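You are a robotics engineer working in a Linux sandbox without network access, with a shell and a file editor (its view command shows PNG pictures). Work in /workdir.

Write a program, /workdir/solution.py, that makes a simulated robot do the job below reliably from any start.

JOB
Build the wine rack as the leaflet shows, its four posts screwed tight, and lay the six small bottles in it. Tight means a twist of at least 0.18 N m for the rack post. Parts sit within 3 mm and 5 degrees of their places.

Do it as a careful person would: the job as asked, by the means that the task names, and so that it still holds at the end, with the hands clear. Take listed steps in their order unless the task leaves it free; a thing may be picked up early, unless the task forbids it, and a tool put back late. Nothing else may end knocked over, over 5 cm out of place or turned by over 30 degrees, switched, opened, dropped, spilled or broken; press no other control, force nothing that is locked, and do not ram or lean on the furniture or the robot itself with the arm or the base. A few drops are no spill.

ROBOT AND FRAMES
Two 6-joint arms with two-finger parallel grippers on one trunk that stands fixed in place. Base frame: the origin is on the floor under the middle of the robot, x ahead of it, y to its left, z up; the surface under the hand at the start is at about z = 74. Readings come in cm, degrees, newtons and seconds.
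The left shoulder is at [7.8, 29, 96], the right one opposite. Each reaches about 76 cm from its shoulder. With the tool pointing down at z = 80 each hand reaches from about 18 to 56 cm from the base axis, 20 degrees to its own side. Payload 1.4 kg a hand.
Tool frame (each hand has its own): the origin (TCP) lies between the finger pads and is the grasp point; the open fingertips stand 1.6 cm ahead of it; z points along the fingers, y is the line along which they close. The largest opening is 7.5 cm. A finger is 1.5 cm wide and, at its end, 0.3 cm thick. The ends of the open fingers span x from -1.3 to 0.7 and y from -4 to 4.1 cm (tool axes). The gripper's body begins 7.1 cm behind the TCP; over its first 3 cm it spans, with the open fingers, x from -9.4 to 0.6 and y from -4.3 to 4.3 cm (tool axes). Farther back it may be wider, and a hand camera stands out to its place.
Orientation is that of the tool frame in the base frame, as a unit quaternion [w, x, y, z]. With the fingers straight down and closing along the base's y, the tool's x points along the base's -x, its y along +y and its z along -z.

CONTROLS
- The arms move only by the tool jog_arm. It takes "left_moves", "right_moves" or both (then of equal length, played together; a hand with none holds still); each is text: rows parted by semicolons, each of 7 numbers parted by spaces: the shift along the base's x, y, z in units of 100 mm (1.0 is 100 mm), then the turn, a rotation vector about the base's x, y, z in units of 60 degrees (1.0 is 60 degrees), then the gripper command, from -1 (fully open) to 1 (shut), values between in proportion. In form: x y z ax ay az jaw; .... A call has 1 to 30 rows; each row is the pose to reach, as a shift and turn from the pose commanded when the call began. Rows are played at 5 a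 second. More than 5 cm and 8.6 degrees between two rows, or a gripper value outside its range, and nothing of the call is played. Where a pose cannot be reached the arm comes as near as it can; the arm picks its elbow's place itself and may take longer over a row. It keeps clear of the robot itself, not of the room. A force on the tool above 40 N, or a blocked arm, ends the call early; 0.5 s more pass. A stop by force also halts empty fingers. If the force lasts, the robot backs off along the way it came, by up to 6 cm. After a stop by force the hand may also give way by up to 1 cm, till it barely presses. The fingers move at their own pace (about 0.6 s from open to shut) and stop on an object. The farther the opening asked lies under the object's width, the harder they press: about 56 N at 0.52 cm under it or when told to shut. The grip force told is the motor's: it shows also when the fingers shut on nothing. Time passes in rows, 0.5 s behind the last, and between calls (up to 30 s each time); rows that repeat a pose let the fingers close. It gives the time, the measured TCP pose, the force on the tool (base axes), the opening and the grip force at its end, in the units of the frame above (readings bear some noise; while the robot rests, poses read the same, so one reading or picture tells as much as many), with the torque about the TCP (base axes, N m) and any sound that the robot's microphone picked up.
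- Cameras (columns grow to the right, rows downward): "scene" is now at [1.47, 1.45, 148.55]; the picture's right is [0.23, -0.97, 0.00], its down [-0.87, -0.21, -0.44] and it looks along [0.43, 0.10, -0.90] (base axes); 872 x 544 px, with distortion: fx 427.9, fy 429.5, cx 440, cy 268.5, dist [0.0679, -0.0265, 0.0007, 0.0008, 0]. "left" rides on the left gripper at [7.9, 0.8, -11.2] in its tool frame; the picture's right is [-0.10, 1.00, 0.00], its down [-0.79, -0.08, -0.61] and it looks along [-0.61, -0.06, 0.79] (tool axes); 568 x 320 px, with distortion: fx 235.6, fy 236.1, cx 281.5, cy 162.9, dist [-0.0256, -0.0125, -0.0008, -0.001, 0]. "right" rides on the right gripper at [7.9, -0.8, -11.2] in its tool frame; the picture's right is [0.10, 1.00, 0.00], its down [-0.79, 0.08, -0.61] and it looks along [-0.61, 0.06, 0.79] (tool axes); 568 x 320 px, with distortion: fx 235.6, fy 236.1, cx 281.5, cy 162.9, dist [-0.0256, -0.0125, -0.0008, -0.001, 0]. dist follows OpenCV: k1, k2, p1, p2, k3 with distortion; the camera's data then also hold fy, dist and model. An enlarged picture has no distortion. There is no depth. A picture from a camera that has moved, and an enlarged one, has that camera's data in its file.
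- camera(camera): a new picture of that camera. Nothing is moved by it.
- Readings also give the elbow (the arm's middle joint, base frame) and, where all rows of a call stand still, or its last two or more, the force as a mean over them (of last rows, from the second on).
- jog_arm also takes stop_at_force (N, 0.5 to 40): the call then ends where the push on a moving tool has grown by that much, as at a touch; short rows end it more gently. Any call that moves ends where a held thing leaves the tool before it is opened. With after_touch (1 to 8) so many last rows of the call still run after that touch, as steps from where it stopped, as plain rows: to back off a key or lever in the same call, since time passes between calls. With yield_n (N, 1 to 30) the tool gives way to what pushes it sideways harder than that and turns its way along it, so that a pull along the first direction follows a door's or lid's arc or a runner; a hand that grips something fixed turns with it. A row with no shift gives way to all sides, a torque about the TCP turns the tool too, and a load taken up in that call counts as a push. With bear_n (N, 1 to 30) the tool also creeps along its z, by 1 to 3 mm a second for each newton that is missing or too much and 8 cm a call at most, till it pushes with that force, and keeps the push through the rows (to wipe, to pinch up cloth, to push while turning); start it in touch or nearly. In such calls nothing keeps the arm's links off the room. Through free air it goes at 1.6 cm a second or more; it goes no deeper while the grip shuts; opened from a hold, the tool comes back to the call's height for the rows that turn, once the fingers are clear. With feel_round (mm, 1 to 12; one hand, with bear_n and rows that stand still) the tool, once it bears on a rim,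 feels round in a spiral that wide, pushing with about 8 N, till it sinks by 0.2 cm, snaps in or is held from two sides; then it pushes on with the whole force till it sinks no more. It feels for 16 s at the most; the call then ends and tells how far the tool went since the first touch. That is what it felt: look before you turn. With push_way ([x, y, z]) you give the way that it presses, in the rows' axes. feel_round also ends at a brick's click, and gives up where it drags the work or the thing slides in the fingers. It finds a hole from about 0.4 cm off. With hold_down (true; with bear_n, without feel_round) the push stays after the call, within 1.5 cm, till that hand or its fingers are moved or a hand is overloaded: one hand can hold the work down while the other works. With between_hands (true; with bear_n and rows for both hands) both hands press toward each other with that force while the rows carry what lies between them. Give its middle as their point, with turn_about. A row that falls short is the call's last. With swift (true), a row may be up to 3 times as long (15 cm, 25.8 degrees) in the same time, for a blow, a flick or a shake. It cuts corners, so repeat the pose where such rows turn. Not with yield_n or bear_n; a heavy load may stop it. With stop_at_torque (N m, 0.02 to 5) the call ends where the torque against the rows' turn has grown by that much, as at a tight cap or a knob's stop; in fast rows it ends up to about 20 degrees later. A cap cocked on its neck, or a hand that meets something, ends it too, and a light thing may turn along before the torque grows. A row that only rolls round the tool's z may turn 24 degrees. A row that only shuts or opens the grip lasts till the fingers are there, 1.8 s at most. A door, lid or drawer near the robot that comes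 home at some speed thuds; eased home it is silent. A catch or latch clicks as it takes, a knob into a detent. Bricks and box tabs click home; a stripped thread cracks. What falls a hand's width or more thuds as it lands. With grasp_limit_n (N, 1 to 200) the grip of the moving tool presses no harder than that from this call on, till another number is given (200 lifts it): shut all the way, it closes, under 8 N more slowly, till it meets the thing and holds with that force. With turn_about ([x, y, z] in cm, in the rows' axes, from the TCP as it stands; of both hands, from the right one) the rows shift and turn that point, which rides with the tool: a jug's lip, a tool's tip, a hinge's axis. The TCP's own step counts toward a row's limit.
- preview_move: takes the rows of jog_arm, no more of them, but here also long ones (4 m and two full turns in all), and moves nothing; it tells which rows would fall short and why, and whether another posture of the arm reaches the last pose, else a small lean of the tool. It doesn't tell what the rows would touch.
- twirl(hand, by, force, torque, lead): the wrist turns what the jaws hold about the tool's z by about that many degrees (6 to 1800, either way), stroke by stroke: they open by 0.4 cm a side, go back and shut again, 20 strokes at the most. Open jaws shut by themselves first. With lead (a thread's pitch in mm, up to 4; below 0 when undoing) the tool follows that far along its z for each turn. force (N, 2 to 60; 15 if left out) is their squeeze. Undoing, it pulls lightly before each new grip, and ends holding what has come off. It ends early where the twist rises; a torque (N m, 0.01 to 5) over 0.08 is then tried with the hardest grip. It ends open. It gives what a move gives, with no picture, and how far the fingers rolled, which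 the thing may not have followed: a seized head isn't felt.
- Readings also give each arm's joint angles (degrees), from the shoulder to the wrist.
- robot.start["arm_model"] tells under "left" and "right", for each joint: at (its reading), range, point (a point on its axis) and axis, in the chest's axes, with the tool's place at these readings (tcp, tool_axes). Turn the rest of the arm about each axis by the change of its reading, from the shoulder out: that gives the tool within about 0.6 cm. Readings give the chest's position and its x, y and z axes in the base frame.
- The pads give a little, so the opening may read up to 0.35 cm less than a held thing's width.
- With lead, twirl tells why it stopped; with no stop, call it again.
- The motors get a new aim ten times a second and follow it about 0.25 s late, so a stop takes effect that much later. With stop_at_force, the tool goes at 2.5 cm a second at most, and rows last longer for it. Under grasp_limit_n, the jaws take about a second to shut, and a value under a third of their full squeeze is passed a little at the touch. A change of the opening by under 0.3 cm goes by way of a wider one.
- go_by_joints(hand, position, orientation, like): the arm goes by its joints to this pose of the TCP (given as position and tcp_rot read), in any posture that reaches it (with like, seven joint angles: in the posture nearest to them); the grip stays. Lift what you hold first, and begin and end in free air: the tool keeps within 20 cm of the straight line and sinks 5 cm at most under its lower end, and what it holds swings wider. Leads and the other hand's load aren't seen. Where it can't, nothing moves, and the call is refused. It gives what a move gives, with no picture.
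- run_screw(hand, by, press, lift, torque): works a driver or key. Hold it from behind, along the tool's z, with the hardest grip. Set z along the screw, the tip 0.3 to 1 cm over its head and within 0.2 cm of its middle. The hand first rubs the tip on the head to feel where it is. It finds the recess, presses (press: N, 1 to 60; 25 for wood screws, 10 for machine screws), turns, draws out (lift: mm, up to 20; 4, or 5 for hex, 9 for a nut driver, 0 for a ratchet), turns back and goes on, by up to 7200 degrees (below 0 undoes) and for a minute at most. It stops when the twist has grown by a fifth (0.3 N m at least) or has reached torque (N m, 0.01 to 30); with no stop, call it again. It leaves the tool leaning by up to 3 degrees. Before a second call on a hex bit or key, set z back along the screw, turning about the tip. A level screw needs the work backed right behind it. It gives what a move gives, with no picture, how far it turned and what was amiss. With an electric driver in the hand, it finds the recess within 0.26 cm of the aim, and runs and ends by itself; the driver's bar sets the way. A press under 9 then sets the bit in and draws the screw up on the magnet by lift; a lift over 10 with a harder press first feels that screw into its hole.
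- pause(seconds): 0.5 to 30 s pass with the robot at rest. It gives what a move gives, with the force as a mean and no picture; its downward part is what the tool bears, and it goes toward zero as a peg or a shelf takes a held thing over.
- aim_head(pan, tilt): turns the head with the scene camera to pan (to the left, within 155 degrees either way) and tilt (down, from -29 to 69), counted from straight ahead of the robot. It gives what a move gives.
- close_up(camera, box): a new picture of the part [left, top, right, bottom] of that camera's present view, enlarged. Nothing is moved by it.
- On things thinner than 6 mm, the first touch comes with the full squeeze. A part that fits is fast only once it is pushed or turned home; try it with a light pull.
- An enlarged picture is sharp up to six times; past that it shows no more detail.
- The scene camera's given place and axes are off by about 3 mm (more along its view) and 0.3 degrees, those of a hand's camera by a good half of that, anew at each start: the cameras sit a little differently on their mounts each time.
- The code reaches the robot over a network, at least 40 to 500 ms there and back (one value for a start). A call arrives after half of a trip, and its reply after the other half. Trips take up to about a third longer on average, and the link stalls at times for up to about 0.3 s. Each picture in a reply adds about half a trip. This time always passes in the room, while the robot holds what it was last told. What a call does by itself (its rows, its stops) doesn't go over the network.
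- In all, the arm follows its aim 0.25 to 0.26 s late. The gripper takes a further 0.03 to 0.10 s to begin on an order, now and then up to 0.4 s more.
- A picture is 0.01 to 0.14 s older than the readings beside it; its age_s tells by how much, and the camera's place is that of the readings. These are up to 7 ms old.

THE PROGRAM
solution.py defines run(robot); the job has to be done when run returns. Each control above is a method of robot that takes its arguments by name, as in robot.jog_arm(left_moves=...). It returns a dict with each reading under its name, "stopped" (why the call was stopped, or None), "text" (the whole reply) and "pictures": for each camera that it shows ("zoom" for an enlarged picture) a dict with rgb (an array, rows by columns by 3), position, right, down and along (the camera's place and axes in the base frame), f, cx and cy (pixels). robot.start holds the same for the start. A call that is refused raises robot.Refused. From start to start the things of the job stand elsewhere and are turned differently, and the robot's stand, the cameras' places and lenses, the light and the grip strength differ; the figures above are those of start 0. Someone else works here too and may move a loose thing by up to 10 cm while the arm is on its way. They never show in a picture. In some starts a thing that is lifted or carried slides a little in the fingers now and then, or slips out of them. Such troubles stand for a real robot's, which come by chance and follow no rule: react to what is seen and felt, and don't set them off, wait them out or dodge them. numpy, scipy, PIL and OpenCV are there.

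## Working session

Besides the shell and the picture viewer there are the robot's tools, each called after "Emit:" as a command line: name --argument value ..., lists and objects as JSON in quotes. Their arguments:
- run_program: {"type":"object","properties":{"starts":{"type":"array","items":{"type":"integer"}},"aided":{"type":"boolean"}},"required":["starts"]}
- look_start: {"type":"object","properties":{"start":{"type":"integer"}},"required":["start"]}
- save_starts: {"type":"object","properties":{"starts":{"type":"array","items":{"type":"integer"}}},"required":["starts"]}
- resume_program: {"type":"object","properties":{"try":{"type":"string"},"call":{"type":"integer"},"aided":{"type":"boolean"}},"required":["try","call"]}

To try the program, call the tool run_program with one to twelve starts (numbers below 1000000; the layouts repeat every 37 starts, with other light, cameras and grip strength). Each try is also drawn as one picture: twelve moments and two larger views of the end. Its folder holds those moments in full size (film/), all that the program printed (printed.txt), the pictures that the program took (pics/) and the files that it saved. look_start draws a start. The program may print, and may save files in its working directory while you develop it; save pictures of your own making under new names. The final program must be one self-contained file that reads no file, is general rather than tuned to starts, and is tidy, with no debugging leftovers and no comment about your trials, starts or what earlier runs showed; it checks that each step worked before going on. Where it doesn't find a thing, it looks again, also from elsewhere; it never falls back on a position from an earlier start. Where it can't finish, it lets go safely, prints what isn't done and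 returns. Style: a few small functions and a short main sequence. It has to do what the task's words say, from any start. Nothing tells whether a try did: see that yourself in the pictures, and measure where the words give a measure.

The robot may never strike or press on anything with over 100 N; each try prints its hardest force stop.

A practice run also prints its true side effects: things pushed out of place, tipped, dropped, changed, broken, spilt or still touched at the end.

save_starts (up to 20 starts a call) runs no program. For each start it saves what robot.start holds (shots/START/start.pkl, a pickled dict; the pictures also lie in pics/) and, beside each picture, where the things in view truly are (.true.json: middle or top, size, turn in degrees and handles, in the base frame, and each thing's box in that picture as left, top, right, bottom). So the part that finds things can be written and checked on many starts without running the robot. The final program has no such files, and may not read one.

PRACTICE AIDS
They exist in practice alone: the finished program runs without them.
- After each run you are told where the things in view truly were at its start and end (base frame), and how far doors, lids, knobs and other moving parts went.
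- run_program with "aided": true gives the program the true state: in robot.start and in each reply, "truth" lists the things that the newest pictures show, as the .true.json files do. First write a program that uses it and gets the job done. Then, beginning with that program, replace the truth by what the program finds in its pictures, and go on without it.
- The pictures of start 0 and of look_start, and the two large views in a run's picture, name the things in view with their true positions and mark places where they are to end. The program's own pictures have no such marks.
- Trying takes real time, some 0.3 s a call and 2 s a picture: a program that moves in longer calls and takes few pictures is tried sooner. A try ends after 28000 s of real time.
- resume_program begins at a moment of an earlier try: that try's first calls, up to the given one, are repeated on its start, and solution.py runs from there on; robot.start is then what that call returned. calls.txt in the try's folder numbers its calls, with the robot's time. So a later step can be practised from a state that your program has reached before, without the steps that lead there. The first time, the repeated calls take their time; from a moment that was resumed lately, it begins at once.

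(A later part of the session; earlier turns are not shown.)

```bash
cd /workdir; cat src/a_geometry.py src/b_shapes.py src/c_vision.py
```

```text
"""Builds the wine rack and lays the six bottles in it. Lengths are in cm, angles in degrees."""
import contextlib
import copy
import functools
import itertools
from typing import NamedTuple

import cv2
import numpy as np
from scipy import ndimage
from scipy.spatial.transform import Rotation

inv, norm = np.linalg.inv, np.linalg.norm
RNG = np.random.default_rng(0)
TABLE, TRUNK_TOP, TRUNK_FRONT = 74.0, 86.2, 16.5
UP = np.array([0.0, 0.0, 1.0])
TWIST_UNITS = np.array([1, 1, 1, *np.radians([1, 1, 1])])


class Trouble(Exception):
    """A step did not work as planned."""


# ---------------------------------------------------------------- poses (4 x 4, or stacks of them)

def unit(v):
    return v / np.maximum(norm(v, axis=-1, keepdims=True), 1e-12)


def shift(x=0.0, y=0.0, z=0.0):
    p = np.stack(np.broadcast_arrays(x, y, z), -1)
    T = np.tile(np.eye(4), p.shape[:-1] + (1, 1))
    T[..., :3, 3] = p
    return T


def turn(axis, degrees):
    a = np.radians(degrees)
    i, j = {'x': (1, 2), 'y': (2, 0), 'z': (0, 1)}[axis]
    T = np.tile(np.eye(4), np.shape(a) + (1, 1))
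    T[..., i, i] = T[..., j, j] = np.cos(a)
    T[..., j, i], T[..., i, j] = np.sin(a), -np.sin(a)
    return T


def apply(T, P):
    """Any array of points under one pose, or a list of points under each of many poses."""
    if T.ndim == 2:
        return (P.reshape(-1, 3) @ T[:3, :3].T + T[:3, 3]).reshape(P.shape)
    return np.swapaxes((T[..., :3, :].reshape(-1, 4) @ np.c_[P, np.ones(len(P))].T).reshape(*T.shape[:-2], 3, len(P)), -1, -2)


def twist(x, centre):
    """The motion that shifts centre by x[:3] and turns about it by the rotation vector x[3:] (radians)."""
    T = shift(*(centre + x[..., :3]).T)
    T[..., :3, :3] = Rotation.from_rotvec(x[..., 3:]).as_matrix()
    return T @ shift(*-centre)


def between(A, B):
    """The twist about A's origin that takes pose A to pose B."""
    R = B[..., :3, :3] @ np.swapaxes(A[..., :3, :3], -1, -2)
    return np.concatenate([B[..., :3, 3] - A[..., :3, 3], Rotation.from_matrix(R).as_rotvec()], -1)


def apart(A, B):
    d = between(A, B)
    return norm(d[..., :3], axis=-1), np.degrees(norm(d[..., 3:], axis=-1))


def straight(A, B, step=1.0, angle=3.0):
    """Poses from A (left out) to B."""
    cm, deg = apart(A, B)
    n = int(max(cm / step, deg / angle)) + 1
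    return twist(np.outer(np.arange(1, n + 1) / n, between(A, B)), A[:3, 3]) @ A


def heading(v):
    return np.degrees(np.arctan2(v[..., 1], v[..., 0]))


def spread(cm, deg):
    """Covariance of a twist from its standard deviations."""
    return np.diag((np.r_[np.broadcast_to(cm, 3), np.broadcast_to(deg, 3)] * TWIST_UNITS) ** 2)


# ---------------------------------------------------------------- the arms' kinematics

SIDE = {'left': 1, 'right': -1}
LOWEST = np.array([-148, -88, 2, -88, 2, -118.0])
HIGHEST = np.array([173, 118, 175, 88, 178, 118.0])
UPPER_ARM, FOREARM, WRIST, TOOL = 26.4, (24.5, 0, 6), 7.4, np.array([4.4, 0, 16.63])


def links(side, q):
    """Frames of shoulder, elbow, forearm's end, wrist and tool."""
    q = np.moveaxis(q, -1, 0)
    shoulder = shift(6, 30 * side, 96) @ turn('z', -side * q[0]) @ shift(2) @ turn('y', q[1])
    elbow = shoulder @ shift(z=UPPER_ARM) @ turn('y', q[2] - 90)
    knuckle = elbow @ shift(*FOREARM) @ turn('y', q[3])
    wrist = knuckle @ shift(WRIST)
    tool = wrist @ turn('z', side * (q[4] - 90)) @ turn('x', -side * q[5]) @ turn('y', 90) @ shift(*TOOL)
    return shoulder, elbow, knuckle, wrist, tool


def forward(side, q):
    return links(side, q)[-1]


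def inverse(side, T):
    """Joint angles for tool poses, and how many cm farther the arm could stretch (below 0: out of reach)."""
    w = T[..., :3, 3] - T[..., :3, :3] @ TOOL - [6, 30 * side, 96]
    M = turn('z', -heading(w)) @ T @ turn('y', -90)
    pitch = np.arctan2(-M[..., 2, 0], M[..., 0, 0])
    r = np.hypot(w[..., 0], w[..., 1]) - WRIST * np.cos(pitch) - 2
    z = w[..., 2] + WRIST * np.sin(pitch)
    d, fore = np.hypot(r, z), norm(FOREARM)
    bend = np.arccos(np.clip((d * d - UPPER_ARM ** 2 - fore ** 2) / (2 * UPPER_ARM * fore), -1, 1))
    q2 = np.arctan2(r, z) - np.arctan2(fore * np.sin(bend), UPPER_ARM + fore * np.cos(bend))
    q3 = bend + np.arctan2(FOREARM[2], FOREARM[0])
    q = np.degrees(np.stack([-side * np.radians(heading(w)), q2, q3, pitch - q2 - q3 + np.pi / 2,
                             side * np.arcsin(np.clip(M[..., 1, 0], -1, 1)) + np.pi / 2,
                             side * np.arctan2(M[..., 1, 2], M[..., 1, 1])], -1))
    return q, UPPER_ARM + fore - d


def jacobian(side, q):
    """Twist of the tool for one degree of each joint."""
    return between(forward(side, q), forward(side, q + 0.01 * np.eye(6))).T * 100


# ---------------------------------------------------------------- shapes: distance, edges and balls that fill them

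def along(corners, step):
    """Points and their directions along a polyline."""
    points, ways = [], []
    corners = np.array(corners, float)
    for a, b in zip(corners[:-1], corners[1:]):
        n = max(1, round(norm(b - a) / step))
        points += [a + (b - a) * (k + 0.5) / n for k in range(n)]
        ways += [unit(b - a)] * n
    return np.array(points), np.array(ways)


def ring(centre, radius, n):
    a = (np.arange(n) + 0.5) * 2 * np.pi / n
    return np.c_[np.cos(a), np.sin(a), 0 * a] * radius + centre, np.c_[-np.sin(a), np.cos(a), 0 * a]


def joined(lines):
    return tuple(map(np.vstack, zip(*lines)))


class Section:
    """Signed distance from a plane outline."""
    CELL, PAD = 0.04, 9

    def __init__(self, outline):
        outline = np.array(outline, float)
        self.low = outline.min(0) - self.PAD
        inside = np.zeros(((outline.max(0) + self.PAD - self.low) / self.CELL).astype(int)[::-1], np.uint8)
        cv2.fillPoly(inside, [np.round((outline - self.low) / self.CELL).astype(np.int32)], 1)
        self.table = (ndimage.distance_transform_edt(1 - inside) - ndimage.distance_transform_edt(inside) + 0.5).astype(np.float32) * self.CELL

    def __call__(self, a, b):
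        i = np.clip(((b - self.low[1]) / self.CELL + 0.5).astype(int), 0, self.table.shape[0] - 1)
        j = np.clip(((a - self.low[0]) / self.CELL + 0.5).astype(int), 0, self.table.shape[1] - 1)
        return self.table[i, j]


class Bar:
    """A bar along x with a hole at each end; top is the outline of its upper side for x >= 0."""

    def __init__(self, top, width, hole):
        top = [(-x, z) for x, z in top[::-1] if x > 0] + list(top)
        outline = np.array([(top[0][0], 0)] + top + [(top[-1][0], 0)], float)
        self.half, self.section = width / 2, Section(outline)
        lines = [along([(x, y, z) for x, z in [*outline, outline[0]]], 0.5) for y in (-self.half, self.half)]
        for a, b, c in zip(np.roll(outline, 1, 0), outline, np.roll(outline, -1, 0)):
            if unit(b - a) @ unit(c - b) < 0.8:
                lines.append(along([(b[0], -self.half, b[1]), (b[0], self.half, b[1])], 0.35))
        self.lines = joined(lines + [ring((x, 0, z), 0.465, 16) for x in (-hole, hole) for z in (top[0][1], 0)])

    def dist(self, P):
        a, b = self.section(P[..., 0], P[..., 2]), np.abs(P[..., 1]) - self.half
        return np.where((a > 0) & (b > 0), np.hypot(a, b), np.maximum(a, b))

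    def edges(self, eye):
        return self.lines


class Lathe:
    """A turned shape about z; side and rims are (radius, height)."""

    def __init__(self, side, rims, step, at=(0, 0, 0)):
        self.at, self.section = np.array(at, float), Section([(-r, z) for r, z in side[::-1]] + side)
        points, ways = along(side, step)
        self.side = np.c_[points, ways][ways[:, 1] > 0.3]
        self.rims = joined([ring((0, 0, z), r, max(10, int(6.3 * r / step))) for r, z in rims])

    def dist(self, P):
        P = P - self.at
        return self.section(np.hypot(P[..., 0], P[..., 1]), P[..., 2])

    def edges(self, eye):
        eye = eye - self.at
        r, z, dr, dz = self.side.T
        c = (r + dr / dz * (eye[2] - z)) / (np.hypot(*eye[:2]) + 1e-9)
        seen = np.abs(c) < 0.97
        r, z, dr, dz = np.tile(self.side[seen].T, 2)
        a = np.arctan2(eye[1], eye[0]) + np.r_[np.arccos(c[seen]), -np.arccos(c[seen])]
        outline = np.c_[r * np.cos(a), r * np.sin(a), z], np.c_[dr * np.cos(a), dr * np.sin(a), dz]
        P, D = joined([outline, self.rims])
        return P + self.at, D


class Slab:
    """A box with rounded edges that stands on z = 0."""

    def __init__(self, size, radius):
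        self.half, self.radius, self.mid = np.array(size) / 2 - radius, radius, UP * size[2] / 2
        x, y, z = self.half
        self.lines = joined([along([(x, y, h), (-x, y, h), (-x, -y, h), (x, -y, h), (x, y, h)], 0.7) for h in (-z, z)])
        self.out = np.sign(self.lines[0]) * np.isclose(np.abs(self.lines[0]), self.half)

    def dist(self, P):
        d = np.abs(P - self.mid) - self.half
        return norm(np.maximum(d, 0), axis=-1) + np.minimum(d.max(-1), 0) - self.radius

    def edges(self, eye):
        P, D = self.lines[0] + self.mid, self.lines[1]
        n = unit(np.cross(D, eye - P))
        n *= np.sign((n * self.out).sum(1))[:, None]
        seen = (n * self.out >= 0).all(1)
        return (P + self.radius * n)[seen], D[seen]


class Kind:
    """What all things of one sort share.

    balls: rows of x, y, z and radius that fill it. paint: for each colour, points that show it.
    rests: the poses in which it may be found on a level surface. count: how many there are."""

    def __init__(self, name, size, shapes, balls=(), paint=None, rests=(np.eye(4),), count=1):
        self.name, self.size, self.shapes, self.balls = name, np.array(size, float), shapes, np.array(balls, float)
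        self.paint, self.rests, self.count = paint, rests, count
        self.round = isinstance(shapes[0], Lathe)
        self.middle = UP * size[2] / 2
        self.ends = grid(0, 0, (0, 0.8 * size[2])) if self.round else grid((1.5 - size[0] / 2, size[0] / 2 - 1.5), 0, 0)
        self.symmetries = turn('z', np.arange(0, 360, 15 if self.round else 180))


def grid(*axes):
    return np.array(list(itertools.product(*map(np.atleast_1d, axes))), float)


def toppled(axis, width, height):
    return shift(z=width / 2) @ turn(axis, -90) @ shift(z=-height / 2)


def rail_kind(name, colour, height, notch):
    radius = np.hypot(notch, 4 - height)
    a = np.linspace(-1, 1, 9) * np.arcsin(notch / radius)
    arc = np.c_[radius * np.sin(a), 4 - radius * np.cos(a)]
    top = [*arc[4:], *(arc + [7.5, 0]), (11.5, height), (11.5, TAB), (15, TAB)]
    balls = np.r_[grid(np.linspace(-14.2, 14.2, 21), 0, 0.9, 1.1), grid(np.linspace(-10.6, 10.6, 15), 0, height - 1, 1.2)]
    return Kind(name, (30, 2, height), [Bar(top, 2, 13.5)], balls, {colour: grid(np.linspace(-12, 12, 9), 0, 1)},
                (np.eye(4), toppled('x', 2, height)), 2)


SLAB, TAB, POST_BODY, STUD_TOP, BOTTLE_AXIS, BOTTLE_SHIFT = 1.5, 1.6, 7.0, 4.2, 4.0, 9.62
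STUDS = grid((-13.5, 13.5), (-5.5, 5.5), 0)
STUD_SHAPE = [(0.38, SLAB), (0.38, 2.7), (0.4, 2.7), (0.4, 3.9), (0.28, STUD_TOP)], [(0.28, STUD_TOP)], 0.3
STUD = Kind('stud', (0.8, 0.8, STUD_TOP), [Lathe(*STUD_SHAPE)])
BASE = Kind('base', (31, 15.6, STUD_TOP), [Slab((31, 15.6, SLAB), 0.2), *(Lathe(*STUD_SHAPE, at) for at in STUDS)],
            grid(np.linspace(-14.5, 14.5, 17), np.linspace(-6.8, 6.8, 9), 0.75, 1), {'slate': grid((-12, -4, 4, 12), (-5, 0, 5), SLAB)})
BOTTLE_RAIL, NECK_RAIL = rail_kind('bottle rail', 'oak', 2.8, 2.31), rail_kind('neck rail', 'walnut', 3.7, 1.32)
TIE = Kind('cross tie', (14, 2.4, 1.2), [Bar([(7, 1.2)], 2.4, 5.5)], grid(np.linspace(-6.4, 6.4, 11), (-0.6, 0.6), 0.6, 0.7),
           {'walnut': grid((-4, -2, 0, 2, 4), 0, 0.7), 'wood': grid((-6, 0, 6), (-2.3, 2.3), 0.6)}, (np.eye(4), toppled('x', 2.4, 1.2)), 2)
POST = Kind('post', (2.6, 2.6, 10.1), [Lathe([(1.285, 0), (1.285, POST_BODY), (0.39, POST_BODY), (0.39, 9.6), (0.2, 10.1)],
                                             [(1.285, 0), (1.285, POST_BODY), (0.2, 10.1)], 0.4)],
            np.r_[grid(0, 0, np.linspace(1.1, 6, 5), 1.35), grid(0, 0, (7.8, 8.7, 9.6), 0.5)],
            {'steel': grid(0, 0, (9, 9.3, 9.6)), 'oak': grid(0, 0, (1, 2.5, 4, 5.5))}, (np.eye(4), toppled('y', 2.6, 10.1)), 4)
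BOTTLE = Kind('bottle', (5, 5, 18.5), [Lathe([(2.5, 0), (2.5, 10.6), (2.3, 11.5), (1.7, 12.3), (1.22, 13), (1.22, 18.5)],
                                             [(2.5, 0.15), (1.22, 13), (1.22, 18.5)], 0.6)],
              [*grid(0, 0, np.linspace(2.4, 10, 6), 2.55), *grid(0, 0, np.linspace(13, 17.5, 4), 1.3),
               *np.c_[ring(UP * 0.9, 1.6, 8)[0], np.full(8, 0.9)]],
              {'glass': grid(0, 0, (1, 3, 5, 7, 9, 10.5)), 'red': grid(0, 0, (15, 16, 17, 18))}, (np.eye(4), toppled('y', 5, 18.5)), 6)
BOARD = Kind('board', (34, 26, 0.8), [Slab((34, 26, 0.8), 0.15)], paint={'birch': grid((-12, -4, 4, 12), (-10, -3, 3, 10), 0.8)}, count=2)
LEAFLET = Kind('leaflet', (29.7, 42, 0.4), [Slab((29.7, 42, 0.4), 0.05)], grid(np.linspace(-12.5, 12.5, 8), np.linspace(-18, 18, 11), 0, 2.8),
               {'paper': grid((-13.4, -9.4, -4.4), (-19, -12, 0, 19), 0.4), 'oak': grid(-16.1, (-19, -8, 8, 19), 0.4)},
               [turn('y', -a) @ shift(14.85) for a in (62, 69)])
LOOSE = (BOTTLE, NECK_RAIL, BOTTLE_RAIL, TIE, POST)


class Thing:
    def __init__(self, kind, T):
        self.kind, self.T = kind, T

    @property
    def middle(self):
        return apply(self.T, self.kind.middle)

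    @property
    def balls(self):
        return apply(self.T, self.kind.balls[:, :3]), self.kind.balls[:, 3]

    def dist(self, P, horizon=8.0):
        """Signed distance of points from the thing, at most horizon."""
        P = apply(inv(self.T), P)
        box = np.abs(P - self.kind.middle) - self.kind.size / 2
        near = np.maximum(np.maximum(box[..., 0], box[..., 1]), box[..., 2]) < horizon
        d = np.full(near.shape, horizon)
        if near.any():
            d[near] = np.minimum(np.min([shape.dist(P[near]) for shape in self.kind.shapes], 0), horizon)
        return d

    def edges(self, eye, others=()):
        """Points and directions of the edges that show from eye, in the thing's own frame."""
        P, D = joined([shape.edges(apply(inv(self.T), eye)) for shape in self.kind.shapes])
        W = apply(self.T, P)
        rays = W[:, None] + unit(eye - W)[:, None] * np.geomspace(0.25, 22, 26)[:, None]
        seen = self.dist(rays, 0.1).min(1) > -0.045
        for other in others:
            if other is not self and norm(other.middle - self.middle) < 14 + (norm(other.kind.size) + norm(self.kind.size)) / 2:
                seen[seen] = other.dist(rays[seen], 0.1).min(1) > -0.02
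        return P[seen], D[seen]


# ---------------------------------------------------------------- pictures, and fitting the things' edges to them

DIRECTIONS = 12
# Bounds of brightness, redness and yellowness (logarithms), counted from the table's wood.
COLOURS = {'slate': [((-0.8, -0.2, -0.6), (0.35, 0.0, -0.22))],
           'walnut': [((-1.5, 0.02, -0.4), (0.25, 0.26, 0.12))],
           'oak': [((-1.1, -0.08, -0.07), (0.7, 0.07, 0.45))],
           'birch': [((0.05, -0.12, -0.25), (0.9, 0.0, 0.12))],
           'wood': [((-1.1, -0.12, -0.25), (0.9, 0.07, 0.45))],
           'red': [((-1.8, 0.22, -0.8), (0.4, 1.5, 0.1))],
           'steel': [((-1.2, -0.2, -0.6), (1.0, 0.0, -0.05))],
           'paper': [((0.0, -0.2, -0.5), (1.2, 0.0, -0.14))],
           'glass': [((-4, -1, -1), (-0.45, 0.02, 0.5)), ((-4, -1, -1), (1.2, 0.04, -0.12))]}


class Picture:
    """An undistorted picture. T is its camera's pose; hidden marks the pixels that show the robot."""

    def __init__(self, rgb, T, f, centre):
        self.rgb, self.T, self.f, self.centre = rgb, T, f, np.array(centre, float)
        self.size = np.array(rgb.shape[1::-1])
        self.lab = cv2.GaussianBlur(cv2.cvtColor(rgb.astype(np.float32) / 255, cv2.COLOR_RGB2Lab), (0, 0), 0.8)
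        self.hidden = np.pad(np.zeros(self.size[::-1] - 8, np.uint8), 4, constant_values=1)
        self.masks = {}

    @property
    def eye(self):
        return self.T[:3, 3]

    def pixels(self, P, T=np.eye(4)):
        C = apply(inv(self.T) @ T, P)
        return C[..., :2] / np.maximum(C[..., 2:], 0.05) * self.f + self.centre

    def places(self, u, z):
        """Where the rays of these pixels reach the height z."""
        rays = np.c_[(u - self.centre) / self.f, np.ones(len(u))] @ self.T[:3, :3].T
        return self.eye + rays * (z - self.eye[2]) / np.minimum(rays[:, 2:], -0.01)

    def cells(self, u):
        column, row = (np.clip(u[..., k] + 0.5, 0, self.size[k] - 1).astype(int) for k in (0, 1))
        return row * self.size[0] + column

    def shows(self, u):
        return self.hidden.take(self.cells(u)) == 0

    def hide_balls(self, centres, radii):
        depth = apply(inv(self.T), centres)[:, 2]
        ahead = depth > radii + 1
        for u, r in zip(self.pixels(centres[ahead]), self.f * radii[ahead] / depth[ahead]):
            cv2.circle(self.hidden, tuple(u.astype(int)), int(r) + 1, 1, -1)

    def hide(self, P):
        hull = cv2.convexHull(np.clip(self.pixels(P), -9999, 9999).astype(np.int32))
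        cv2.fillConvexPoly(self.hidden, hull, 1)
        cv2.polylines(self.hidden, [hull], True, 1, 6)

    def hide_trunk(self):
        a, b, c = np.array([min(TRUNK_TOP - self.eye[2], 0), 0, self.eye[0] - TRUNK_FRONT]) @ self.T[:3, :3]
        rows, columns = np.ogrid[:self.size[1], :self.size[0]]
        self.hidden[a * (columns - self.centre[0]) + b * (rows - self.centre[1]) + c * self.f > 0] = 1

    def project(self, T, P, D):
        """Those edge points of a thing at T that show: places, pixels and the edges' normals in the picture."""
        P, D = apply(T, P), D @ T[:3, :3].T
        u = self.pixels(P)
        ok = self.shows(u)
        way = unit(self.pixels(P[ok] + 0.01 * D[ok]) - u[ok])
        return P[ok], u[ok], way[:, ::-1] * [-1, 1]

    def pull(self, P, n):
        """How many pixels each point moves along its normal for a cm in x, y and z."""
        C = apply(inv(self.T), P)
        return np.c_[n, -(n * C[:, :2]).sum(1) / C[:, 2]] * self.f / C[:, 2:] @ self.T[:3, :3].T

    def sample(self, u):
        u = u.astype(np.float32)
        return cv2.remap(self.lab, u[..., 0], u[..., 1], cv2.INTER_LINEAR, borderMode=cv2.BORDER_REPLICATE)

    def nearest_edge(self, u, n, reach):
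        """Offset of the likeliest edge along each normal, and its weight (0: none)."""
        k = np.arange(-2 * int(2.5 * reach + 3), 2 * int(2.5 * reach + 3) + 1) / 2
        a, b, c = (self.sample(u[:, None] + n[:, None] * k[:, None] + aside * n[:, None, ::-1] * [1, -1]) for aside in (-1.2, 0, 1.2))
        mean = (a + b + c) / 3
        slope = norm(mean[:, 4:] - mean[:, :-4], axis=2) / 2 - 0.2 * norm(c - a, axis=2)[:, 2:-2]
        k, before, peak, after = k[3:-3], slope[:, :-2], slope[:, 1:-1], slope[:, 2:]
        merit = np.where((peak > before) & (peak >= after) & (peak > 0.8), np.minimum(peak, 5) * np.exp(-0.5 * (k / reach) ** 2), 0)
        best = np.arange(len(u)), merit.argmax(1)
        found = merit[best] > 0
        bend = np.minimum(before[best] - 2 * peak[best] + after[best], -1e-6)
        return (k[best[1]] + 0.25 * (before[best] - after[best]) / bend) * found, np.minimum(peak[best] / 3, 1) * found

    def edge_map(self):
        """Which pixels lie on edges, and the angle of each pixel's gradient."""
        gx, gy = (cv2.Sobel(self.lab, cv2.CV_32F, *k, scale=1 / 8) for k in ((1, 0), (0, 1)))
        a, b = (gx * gx - gy * gy).sum(2), 2 * (gx * gy).sum(2)
        angle, strength = np.arctan2(b, a) / 2, 100 * np.hypot(a, b) ** 0.5
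        edge = cv2.Canny((strength * np.cos(angle)).astype(np.int16), (strength * np.sin(angle)).astype(np.int16), 120, 220, L2gradient=True)
        return edge > 0, np.arctan2(cv2.blur(b, (3, 3)), cv2.blur(a, (3, 3))) / 2

    def distances(self):
        """For each direction, every pixel's distance (in quarters) from the nearest edge whose normal points that way."""
        edge, way = self.edge_map[0], self.edge_map[1] * (DIRECTIONS / np.pi)
        maps = np.empty((DIRECTIONS, *edge.shape), np.uint8)
        for k in range(DIRECTIONS):
            blank = np.ones(edge.shape, np.uint8)
            blank[edge] = np.abs((way[edge] - k + DIRECTIONS / 2) % DIRECTIONS - DIRECTIONS / 2) > 1.1
            maps[k] = 4 * np.minimum(cv2.distanceTransform(blank, cv2.DIST_L2, 3), 63)
        return maps

    def tones(self):
        tones = np.log(cv2.blur(self.rgb, (3, 3)) + np.float32(6)) @ np.float32([[1 / 3, 1, 0], [1 / 3, -1.42, 1], [1 / 3, 0.42, -1]])
        some = tones[::5, ::5]
        return tones - np.median(some[(some[..., 2] > 0.2) & (np.abs(some[..., 1] - 0.07) < 0.1) & (some[..., 0] > 3.7)], 0)

    def match(self, u, n, width):
        """How well each row of pixels with normals n lies on the picture's edges, from 0 to 1."""
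        cells, way = self.cells(u), np.round(heading(n) * (DIRECTIONS / 180)).astype(int) % DIRECTIONS
        worth = 1 / (1 + (np.arange(256) / (4 * width)) ** 2)
        return np.where(self.hidden.take(cells), 0.3, worth.take(self.distances.take(cells + way * self.hidden.size))).mean(-1)

    def painted(self, colour, u):
        """For each row of pixels, the share that has this colour; a hidden pixel counts half."""
        if colour not in self.masks:
            self.masks[colour] = np.any([cv2.inRange(self.tones, *bounds) for bounds in COLOURS[colour]], 0)
        cells = self.cells(u)
        return np.where(self.hidden.take(cells), 0.5, self.masks[colour].take(cells)).mean(-1)


def mosaic(tiles, low=(15, -88), high=(92, 88), scale=10):
    """Pictures from one place, joined into one that looks straight down and covers this part of the table."""
    def lens(p):
        return np.array([[p.f, 0, p.centre[0]], [0, p.f, p.centre[1]], [0, 0, 1]]) @ p.T[:3, :3].T

    eye, size = tiles[0].eye, (np.subtract(high, low) * scale)[::-1].tolist()
    view = Picture(np.zeros((9, 9, 3), np.uint8), shift(*eye) @ turn('z', -90) @ turn('x', 180), scale * (eye[2] - TABLE), (high - eye[:2])[::-1] * scale)
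    total, weights = np.zeros((*size[::-1], 3), np.float32), np.zeros(size[::-1], np.float32)
    for tile in tiles:
        H = lens(view) @ inv(lens(tile))
        weight = cv2.warpPerspective(cv2.distanceTransform(np.pad(np.ones(tile.size[::-1] - 4, np.uint8), 2), cv2.DIST_L2, 3), H, size)
        total += cv2.warpPerspective(tile.rgb, H, size, flags=cv2.INTER_CUBIC) * weight[..., None]
        weights += weight
    view = Picture(np.uint8(total / np.maximum(weights, 1e-3)[..., None]), view.T, view.f, view.centre)
    view.hidden[weights < 3] = 1
    return view


def search(pictures, things, others, centre, cov, tries=2400):
    """The motion of the things, within cov, that best lays their edges on the pictures'."""
    views, scale = [], np.linalg.cholesky(cov).T
    for picture in pictures * bool(things):
        P, _, n = joined([picture.project(t.T, *t.edges(picture.eye, others)) for t in things])
        some = RNG.permutation(len(P))[:180]
        if len(P) >= 10:
            views.append((picture, P[some], n[some]))
    if not views:
        return np.eye(4)
    X = np.vstack([np.zeros(6), RNG.normal(size=(tries, 6))])
    for keep, width in ((40, 10), (40, 7), (20, 5), (20, 3.5), (10, 2.5), (10, 2)):
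        motions = twist(X @ scale, centre)
        match = np.average([p.match(p.pixels(P, motions), n, width) for p, P, n in views], 0, [len(P) for _, P, _ in views])
        best = X[np.argsort(0.002 * (X ** 2).sum(1) - match)[:keep]]
        more = tries // 3
        X = np.vstack([best, best[RNG.integers(keep, size=more)] + RNG.normal(size=(more, 6)) * RNG.uniform(0.2, 1, (more, 1)) * width / 35])
    return twist(best[0] @ scale, centre)


def adjust(pictures, things, others, groups, reaches=(4, 3, 2, 1.5, 1.2, 1.2)):
    """Moves groups (members, centre, cov) of cameras or things so that the things' edges meet the pictures'.

    Gives the groups' twists and their covariance."""
    prior = np.zeros((6 * len(groups),) * 2)
    for k, (_, _, cov) in enumerate(groups):
        prior[6 * k:6 * k + 6, 6 * k:6 * k + 6] = inv(cov)
    total, firmness = np.zeros(len(prior)), prior
    for count, reach in enumerate(reaches):
        if count % 3 == 0:
            edges = [(p, t, t.edges(p.eye, others)) for p in pictures for t in things]
        rows = []
        for p, t, lines in edges:
            P, u, n = p.project(t.T, *lines)
            if len(P):
                g = p.pull(P, n)
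                rows.append(np.column_stack([*p.nearest_edge(u, n, reach)] + [
                    ((t in members) - (p in members)) * np.c_[g, np.cross(P - centre, g)] for members, centre, _ in groups]))
        if not rows:
            break
        rows = np.vstack(rows)
        offset, weight, J, x = rows[:, 0], rows[:, 1], rows[:, 2:], np.zeros(len(prior))
        for width in (0.8, 0.8, 0.4, 0.4, 0.4, 0.4):
            w = weight / (1 + ((offset - J @ x) / (reach * width)) ** 2) ** 2
            firmness = J.T @ (J * w[:, None]) + prior
            x = np.linalg.solve(firmness, J.T @ (w * offset) - prior @ total)
        total += x
        for k, (members, centre, _) in enumerate(groups):
            for member in members:
                member.T = twist(x[6 * k:6 * k + 6], centre) @ member.T
    return total, inv(firmness)


def support(pictures, things, others):
    """The share of the things' edge points that lie on edges of the pictures, and how many of them show."""
    hits = []
    for picture, thing in itertools.product(pictures, things):
        P, u, n = picture.project(thing.T, *thing.edges(picture.eye, others))
        if len(P):
            offset, weight = picture.nearest_edge(u, n, 1.5)
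            hits.extend((weight > 0) & (np.abs(offset) < np.maximum(1.2, 0.05 * norm(picture.pull(P, n), axis=1))))
    return np.count_nonzero(hits) / max(1, len(hits)), len(hits)
```

```bash
cd /workdir; cat src/d_find.py src/e_arm.py
```

```text
# ---------------------------------------------------------------- finding things

def level(P, flats):
    """Height of the surface under each point: the table, a board or the base."""
    z = np.full(P.shape[:-1], TABLE)
    for flat in flats:
        over = (np.abs(apply(inv(flat.T), P)[..., :2]) < flat.kind.size[:2] / 2).all(-1)
        z[over] = TABLE + (SLAB if flat.kind is BASE else flat.kind.size[2])
    return z


def facing(kind, T, eye):
    """Round things are turned about their axis so that their x points toward the eye."""
    return T @ turn('z', heading(((eye - T[..., :3, 3])[..., None, :] @ T[..., :3, :3])[..., 0, :])) if kind.round else T


def put_down(kind, rest, x, y, yaw, flats):
    """The pose that a thing takes there; one that lies across a board's edge is tilted."""
    T = shift(x, y, TABLE) @ turn('z', yaw)
    if kind not in LOOSE or kind.round and rest[2, 2] > 0.9:
        return shift(z=level(T[:3, 3], flats) - TABLE if kind in LOOSE else 0) @ T @ rest
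    centres, radii = apply(rest, kind.balls[:, :3]), kind.balls[:, 3]
    lowest, weight = centres[:, 2] - radii, np.average(centres[:, 0], weights=radii ** 3)
    slopes = np.linspace(-0.15, 0.15, 31)
    lifts = (level(apply(T, centres), flats) - TABLE - lowest + lowest.min() - slopes[:, None] * centres[:, 0]).max(1)
    best = np.argmin(lifts + slopes * weight + 0.3 * np.abs(slopes))
    return T @ shift(z=lifts[best]) @ turn('y', -np.degrees(slopes[best])) @ rest


def paint_share(picture, kind, T):
    return np.prod([0.15 + 0.85 * picture.painted(colour, picture.pixels(P, T)) for colour, P in kind.paint.items()], 0)


def seeds(picture, P, D, n):
    """Rows of x, y and yaw that lay some level edge point (P, D) of a thing on some edge of the picture."""
    edge, angle = picture.edge_map
    v, u = RNG.choice(np.argwhere(edge & (picture.hidden == 0)), n).T
    k = RNG.choice(np.flatnonzero(np.abs(D[:, 2]) < 0.2), n)
    here, there = (picture.places(np.c_[u - d * np.sin(angle[v, u]), v + d * np.cos(angle[v, u])], TABLE + 0.4 + P[k, 2:]) for d in (0, 1))
    yaw = heading(there - here) - heading(D[k]) + RNG.choice((0, 180), n)
    return np.c_[here[:, :2] - (turn('z', yaw)[:, :2, :3] @ P[k, :, None])[..., 0], yaw]


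def guesses(picture, kind, rest, keep):
    """The likeliest x, y and yaw for a thing that rests in this way."""
    standing = kind.round and rest[2, 2] > 0.9
    P, D = Thing(kind, rest).edges(np.array([50.0, 0, 70]) if standing else np.array([-30.0 * (kind is LEAFLET), 0, 150]))
    scale, turning = picture.f / (picture.eye[2] - TABLE), 0 if standing else 115 / kind.size.max()

    def rate(X, count, width):
        T = facing(kind, shift(X[:, 0], X[:, 1], TABLE + 0.4) @ turn('z', X[:, 2]) @ rest, picture.eye)
        paint, some = paint_share(picture, kind, T), RNG.permutation(len(P))[:count]
        ok = paint > 0.35
        u = picture.pixels(P[some], T[ok])
        way = picture.pixels(P[some] + 0.1 * D[some], T[ok]) - u
        paint[ok] = picture.match(u, way[..., ::-1] * [-1, 1], width * scale) * paint[ok] ** 0.5
        return paint * ok

    if standing:
        X = picture.places(RNG.uniform(0, picture.size, (40000, 2)), TABLE)
    else:
        X = seeds(picture, apply(rest, P), D @ rest[:3, :3].T, 50000)
    X = X[(X[:, 0] > 12) & (X[:, 0] < 82) & (np.abs(X[:, 1]) < 76)]
    for cells, count, width in ((200, 24, 0.6), (60, 50, 0.4), (30, 80, 0.25), (20, 110, 0.2), (keep, 150, 0.15)):
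        scores = np.concatenate([rate(part, count, width) for part in np.array_split(X, 1 + len(X) // 3000)])
        X = X[np.argsort(-scores)[:20 * cells]]
        best = X[np.sort(np.unique(np.floor(X[:, :2] / 3) @ [1, 100], return_index=True)[1])[:cells]]
        X = np.repeat(best, 30, 0)
        X += RNG.normal(size=X.shape) * [width, width, width * turning] * (np.arange(len(X))[:, None] % 30) / 18
    return best


def sliding(cm, deg):
    """Covariance for a thing that may have slid on its surface."""
    return spread([cm, cm, 0.001], [0.005, 0.005, deg])


def leeway(thing, cm):
    """Covariance for a resting thing whose place is known to about so many cm."""
    if thing.kind.round and thing.T[2, 2] > 0.9:
        return spread([cm, cm, 0.1], [0.1, 0.1, 0.01])
    return spread([cm, cm, 0.1], [0.7, 0.7, 80 * cm / thing.kind.size.max()])


def refine(picture, thing, others, cov, reaches=(4, 3, 2, 1.5, 1.2)):
    """Fits one thing to a picture. Gives the share of its edges that are found, and the share that show."""
    adjust([picture], [thing], others, [([thing], thing.middle, cov)], reaches)
    found, count = support([picture], [thing], others)
    return found, count / max(1, len(thing.edges(picture.eye)[0]))


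def overlaps(thing, others):
    if thing.kind is BOARD:
        return any(t.kind is BOARD and norm(t.middle - thing.middle) < 25 for t in others)
    centres, radii = thing.balls
    return any((t.dist(centres, 3) < 0.5 * radii - 0.3).mean() > 0.08 for t in others if t.kind is not BOARD)


def gone(picture, thing, others):
    """Whether the picture shows the thing's place well, and the thing is not there."""
    if picture.f < 5 * norm(thing.middle - picture.eye):
        return False
    trial = Thing(thing.kind, thing.T)
    found, shown = refine(picture, trial, [t for t in others if t is not thing], spread(0.3, [0.5, 0.5, 2]))
    return shown > 0.6 and found < 0.42


def find(picture, known, kinds, strict=0.84):
    """Adds to known the things of these kinds that it lacks and that show in the picture.

    The wood's grain can look like a small thing, so a tie or a post has to show about the share strict of its edges."""
    def lower(thing):
        level_pose = thing.T @ inv(rests[thing])
        (x, y), yaw, u = level_pose[:2, 3], heading(level_pose[:3, 0]), picture.pixels(thing.middle[None])
        for _ in range(3 * (thing.kind is not LEAFLET)):
            thing.T = put_down(thing.kind, rests[thing], x, y, yaw, [t for t in known if t.kind in (BOARD, BASE) and t is not thing])
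            x, y = picture.places(u, thing.middle[2])[0, :2] - thing.middle[:2] + [x, y]

    def merit(thing):
        if overlaps(thing, known):
            return 0
        found, shown = refine(picture, thing, known, spread(0.4, 2 if thing.kind is LEAFLET else [0.3, 0.3, 2]))
        if thing.kind in (TIE, POST) and found < strict - 0.15 * (thing.middle[2] > TABLE + 4):
            return 0
        return (0.3 + (found - 0.3) * min(1, 1.3 * shown)) * paint_share(picture, thing.kind, thing.T) ** 0.5

    def cover(thing):
        if thing.kind is LEAFLET:
            picture.hide(apply(thing.T, grid((-15, 15), (-21, 21), 0)))
        elif thing.kind in LOOSE:
            picture.hide_balls(*thing.balls)

    hidden = picture.hidden.copy()
    for thing in known:
        cover(thing)
    for kind in [kind for kind in kinds for _ in range(2)]:
        lacking = kind.count - sum(t.kind is kind for t in known)
        rests = {Thing(kind, shift(x, y, TABLE + 0.4) @ turn('z', yaw) @ rest): rest
                 for rest in kind.rests * bool(lacking) for x, y, yaw in guesses(picture, kind, rest, 2 * lacking + 2)}
        for thing in rests:
            lower(thing)
        merits = {thing: merit(thing) for thing in rests}
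        while lacking and merits and max(merits.values()) > (0.5 if kind in LOOSE else 0.4):
            best = max(merits, key=merits.get)
            before, merits[best] = merits[best], merit(best)
            if merits[best] >= before - 0.03:
                del merits[best]
                lower(best)
                known.append(best)
                cover(best)
                lacking -= 1
    picture.hidden = hidden


# ---------------------------------------------------------------- the robot

PARK = np.array([-125, 8, 78, 80, 90, 0.0])
LAG = np.array([0.45, 1.3, 1.0, 1.0, 0.9, 0.9])
POSTURE, WIDE, EMPTY = 0.4, 7.5, 0.4
LEANS = np.linspace(-10, 10, 21)
HEAD_VIEW, HAND_VIEW, GRIP_VIEW = np.array([872, 544]), (0, 0, 568, 320), (100, 32, 470, 242)


class Link:
    """Calls the robot's controls and keeps the newest readings."""

    def __init__(self, robot):
        self.robot, self.now = robot, robot.start

    def __call__(self, control, **arguments):
        try:
            reply = getattr(self.robot, control)(**arguments)
        except self.robot.Refused as why:
            raise Trouble(f'{control} was refused: {why}') from None
        self.now = {**self.now, **reply}
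        return reply

    def picture(self, camera, box):
        shot = next(iter(self('close_up', camera=camera, box=[int(v) for v in box])['pictures'].values()))
        T = shift(*shot['position'])
        T[:3, :3] = Rotation.from_matrix(np.c_[shot['right'], shot['down'], shot['along']]).as_matrix()
        return Picture(shot['rgb'], T, shot['f'], (shot['cx'], shot['cy']))


def finger_section(z):
    """A finger's least x and its thickness at z (tool axes)."""
    return np.interp(z, [-6.5, -2.5, 1.6], [-9.4, -3.6, -0.8]), np.interp(z, [-6.5, -2.5, 1.6], [2.4, 1.1, 0.3])


@functools.cache
def hand_balls(side, width):
    """Balls that fill the hand (tool frame); those far from the pads include some slack."""
    balls = []
    for z in (1.45, 0.7, -0.2, -1.2, -2.4, -3.7, -5.0, -6.3):
        back, thick = finger_section(z)
        r = thick / 2
        for x in np.linspace(0.7 - r, back + r, int((0.7 - back) / max(0.8, 2 * r)) + 2):
            balls += [(x, way * (width / 2 + r), z, 1.2 * r) for way in (-1, 1)]
    balls += [(x, y, -8.7, 2.0) for x in (-0.7, -3.2, -5.6, -8.1) for y in (-3, -1, 1, 3)]
    balls += [(-4.4, 0, z, 3.8) for z in (-12, -15, -18)] + [(x, 0.5 * side, -13, 1.7) for x in (1, 3.5, 6)]
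    return np.array(balls + [(8.8, 0.8 * side, -12.3, 2.4)])


LINK_BALLS = {0: np.array([(0, 0, z, 6) for z in (20, 26)], float),
              1: np.array([(x, 0, 1 + x / 5, 5.5) for x in (5, 10, 15, 20)]),
              2: np.array([(0, 0, 0, 5), (3.7, 0, 1, 4.5)]),
              3: np.array([(0, 0, 0, 4), (0, 0, 4, 4.5), (0, 0, 7, 3.5)])}


class Arm:
    """One arm. Its joints truly stand at reading + offset, and their friction makes them stop short of their aim."""

    def __init__(self, link, name):
        self.link, self.name, self.side = link, name, SIDE[name]
        self.aim, self.jaw, self.way = self.reading, WIDE, np.ones(6)
        self.lag, self.sag = LAG.copy(), np.zeros(6)
        self.held, self.grip = None, None
        # The hand starts turned by some degrees from its reading, but only some millimetres beside it.
        causes = np.eye(15)
        causes[12:, :6] = -jacobian(self.side, self.reading)[:3]
        causes *= [0.7, 0.8, 0.8, 3.5, 2, 2.5, *[POSTURE] * 6, 0.5, 0.6, 0.4]
        self.errors, self.doubt = np.zeros(15), causes @ causes.T

    @property
    def reading(self):
        return np.delete(self.link.now[f'{self.name}_joint angles'], 2)

    @property
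    def offset(self):
        return self.errors[:6] + self.errors[6:12]

    @property
    def q(self):
        return self.reading + self.offset

    @property
    def T(self):
        return shift(*self.errors[12:]) @ forward(self.side, self.q)

    @property
    def width(self):
        return self.link.now[f'{self.name}_width']

    @property
    def torque(self):
        return self.link.now[f'{self.name}_torque']

    @property
    def parked(self):
        return np.abs(self.q - PARK).max() < 8

    def reach(self, T):
        """Joint angles for tool poses, and their margin from the limits."""
        q, spare = inverse(self.side, shift(*-self.errors[12:]) @ T)
        return q, np.minimum(np.minimum(q - self.offset - LOWEST, HIGHEST - q + self.offset).min(-1), 8 * spare)

    def nearest(self, T):
        """Like reach, but where a pose is just out of reach the tool leans a little."""
        poses = T.reshape(-1, 4, 4)
        ahead = shift(*poses[:, :3, 3].T) @ turn('z', -self.side * self.reach(poses)[0][:, 0])
        q, margin = self.reach(ahead @ turn('y', LEANS[:, None]) @ inv(ahead) @ poses)
        best = (margin.clip(max=0.5) - 0.1 * np.abs(LEANS[:, None])).argmax(0), np.arange(len(poses))
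        return q[best].reshape(*T.shape[:-2], 6), margin[best]

    def joints(self, T):
        q, margin = self.nearest(T)
        if margin.min() < -0.5:
            raise Trouble(f'out of the {self.name} arm\'s reach')
        return q

    def balls(self, q, width=None, loaded=False):
        """Centres (one set for each row of q) and radii of the balls that fill arm, hand and load."""
        frames = links(self.side, q)
        hand = hand_balls(self.side, round(max(self.width, self.jaw) if width is None else width, 1))
        parts = [(frames[k], balls) for k, balls in LINK_BALLS.items()] + [(frames[-1], hand)]
        if loaded and self.held:
            parts.append((frames[-1] @ self.grip, self.held.kind.balls))
        return np.concatenate([apply(T, b[:, :3]) for T, b in parts], -2) + self.errors[12:], np.concatenate([b[:, 3] for _, b in parts])

    # -------- moving

    def rows(self, aims):
        moves = between(forward(self.side, self.aim), forward(self.side, np.array(aims))) / TWIST_UNITS / [10, 10, 10, 60, 60, 60]
        return ';'.join(' '.join(f'{v:.5f}' for v in (*row, 1 - 2 * self.jaw / WIDE)) for row in moves)

    def paced(self, aims, pace):
        """The aims with more between them, so that no row goes farther than pace cm."""
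        out = [self.aim]
        for aim in np.clip(aims, LOWEST, HIGHEST):
            way = forward(self.side, np.linspace(out[-1], aim, 9))
            cm, deg = apart(way[:-1], way[1:])
            out += list(np.linspace(out[-1], aim, 2 + int(8 * max(cm.max() / pace, deg.max() / min(8.2, 3 * pace))))[1:])
        return out[1:]

    def play(self, aims, pace=3.0, **options):
        """Sends the motors through these aims. Gives why the arm stopped early, or None."""
        aims = self.paced(aims, pace)
        while aims:
            turns = apart(forward(self.side, self.aim), forward(self.side, np.array(aims[:30])))[1]
            count = int(np.cumprod(turns < 168).sum())
            stopped = self.link('jog_arm', **{f'{self.name}_moves': self.rows(aims[:count])}, **options)['stopped']
            self.aim, aims = self.reading if stopped else aims[count - 1], aims[count:]
            self.carry()
            if stopped:
                return stopped

    def push(self, aims, pace=3.0, **options):
        stopped = self.play(aims, pace, **options)
        if stopped:
            raise Trouble(f'the {self.name} arm was stopped: {stopped}')

    def carry(self):
        if self.held:
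            self.held.T = self.T @ self.grip

    def leads(self, path):
        """Aims that take the joints along the path in spite of their friction."""
        aims, last, lead = [], self.q, self.aim - self.reading
        for q in path:
            moving = np.abs(q - last) > 0.1
            self.way = np.where(moving, np.sign(q - last), self.way)
            lead, last = np.where(moving, self.sag + self.lag * self.way, lead), np.where(moving, q, last)
            aims.append(q - self.offset + lead)
        return aims

    def follow(self, path, pace=3.0, free=True):
        """Takes the joints along a path. Where that ends in free air, what they lack tells of their friction and load."""
        moving = np.abs(np.array(path) - self.q).max(0) > 0.1
        aims = self.leads(path)
        self.push(aims + aims[-1:], pace)
        if free:
            error = np.clip(path[-1] - self.q, -1, 1) * moving
            self.sag = np.clip(self.sag + 0.5 * error, -3, 3)
            self.lag = np.clip(self.lag + 0.25 * error * self.way + 0.05 * (LAG - self.lag), 0.4 * LAG, 1.8 * LAG)

    def glide(self, T, pace=1.0, free=True):
        """Takes the tool along a straight line."""
        self.follow(self.joints(straight(self.T, T, pace, 2.5 * pace)), 1.5 * pace + 2, free)

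    def withdraw(self, T):
        """Takes the tool along a straight line, as far as it reaches."""
        q, margin = self.nearest(straight(self.T, T))
        self.follow(q[:max(1, np.cumprod(margin > -2).sum())], 3.5)

    def settle(self, T, within, tries=3):
        """Corrects the tool's pose till it is near enough; height counts half."""
        for _ in range(tries):
            if norm((T - self.T)[:3, 3] * [1, 1, 0.5]) < within and apart(T, self.T)[1] < 8 * within:
                return
            self.glide(T)

    def wiggle(self, T, size, rows=16):
        """Aims at T while each joint swings across its friction by some degrees more."""
        aim = self.joints(T) - self.offset + self.sag
        swing = np.sin(2 * np.pi * np.arange(1, rows + 1)[:, None] / [4.3, 5.2, 6.1, 4.7, 3.9, 7.3] + RNG.uniform(0, 6.3, 6))
        self.push([*(aim + swing * (self.lag + size * np.array([1, 1, 1, 1.7, 1.7, 3]))), aim], 4.5)

    def relax(self):
        """Stops pressing."""
        self.push([self.reading + self.sag])

    def set_jaw(self, width, **options):
        self.jaw = float(np.clip(width, 0, WIDE))
        self.push([self.aim] * 3, **options)

    def resync(self):
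        """Makes the motors' aim known again."""
        now = self.link.now
        self.link('go_by_joints', hand=self.name, position=now[f'{self.name}_position'], orientation=now[f'{self.name}_tcp_rot'],
                  like=now[f'{self.name}_joint angles'])
        self.aim, self.sag = np.delete(now[f'{self.name}_joint angles'], 2), np.zeros(6)

    # -------- the joints' errors: a lasting part, one that changes with the posture, and a shift of the whole arm

    def forget_posture(self, degrees):
        keep = np.r_[np.ones(6), np.full(6, np.exp(-degrees / 40)), np.ones(3)]
        self.errors *= keep
        self.doubt = self.doubt * np.outer(keep, keep) + np.diag(1 - keep ** 2) * POSTURE ** 2

    def pose_doubt(self):
        H = np.c_[np.tile(jacobian(self.side, self.q), 2), np.eye(6, 3)]
        return H, H @ self.doubt @ H.T + spread(0.03, 0.05)

    def learn(self, T, cov):
        """Takes in that the tool was seen at T."""
        for _ in range(2):
            H, before = self.pose_doubt()
            gain = self.doubt @ H.T @ inv(before)
            self.errors += gain @ between(self.T, T)
        after = inv(inv(before) + inv(cov + spread(0.1, 0.2)))
        self.doubt -= gain @ (before - after) @ gain.T
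        self.carry()

    def picture(self, box):
        """What the hand's camera sees in this box of its view, with the robot masked."""
        picture = self.link.picture(self.name, box)
        picture.T = self.T @ inv(forward(self.side, self.reading)) @ picture.T
        picture.hide_trunk()
        for way in (-1, 1):
            for ends in ((1.7, -2.5), (-2.5, -7.1)):
                picture.hide(apply(self.T, np.array([
                    (x, way * (self.width / 2 + y), z) for z in ends for back, thick in [finger_section(z)] for x in (0.7, back) for y in (0, thick)])))
        picture.hide(apply(self.T, grid((0.8, -9.4), (-4.4, 4.4), (-6.9, -10.1))))
        return picture
```

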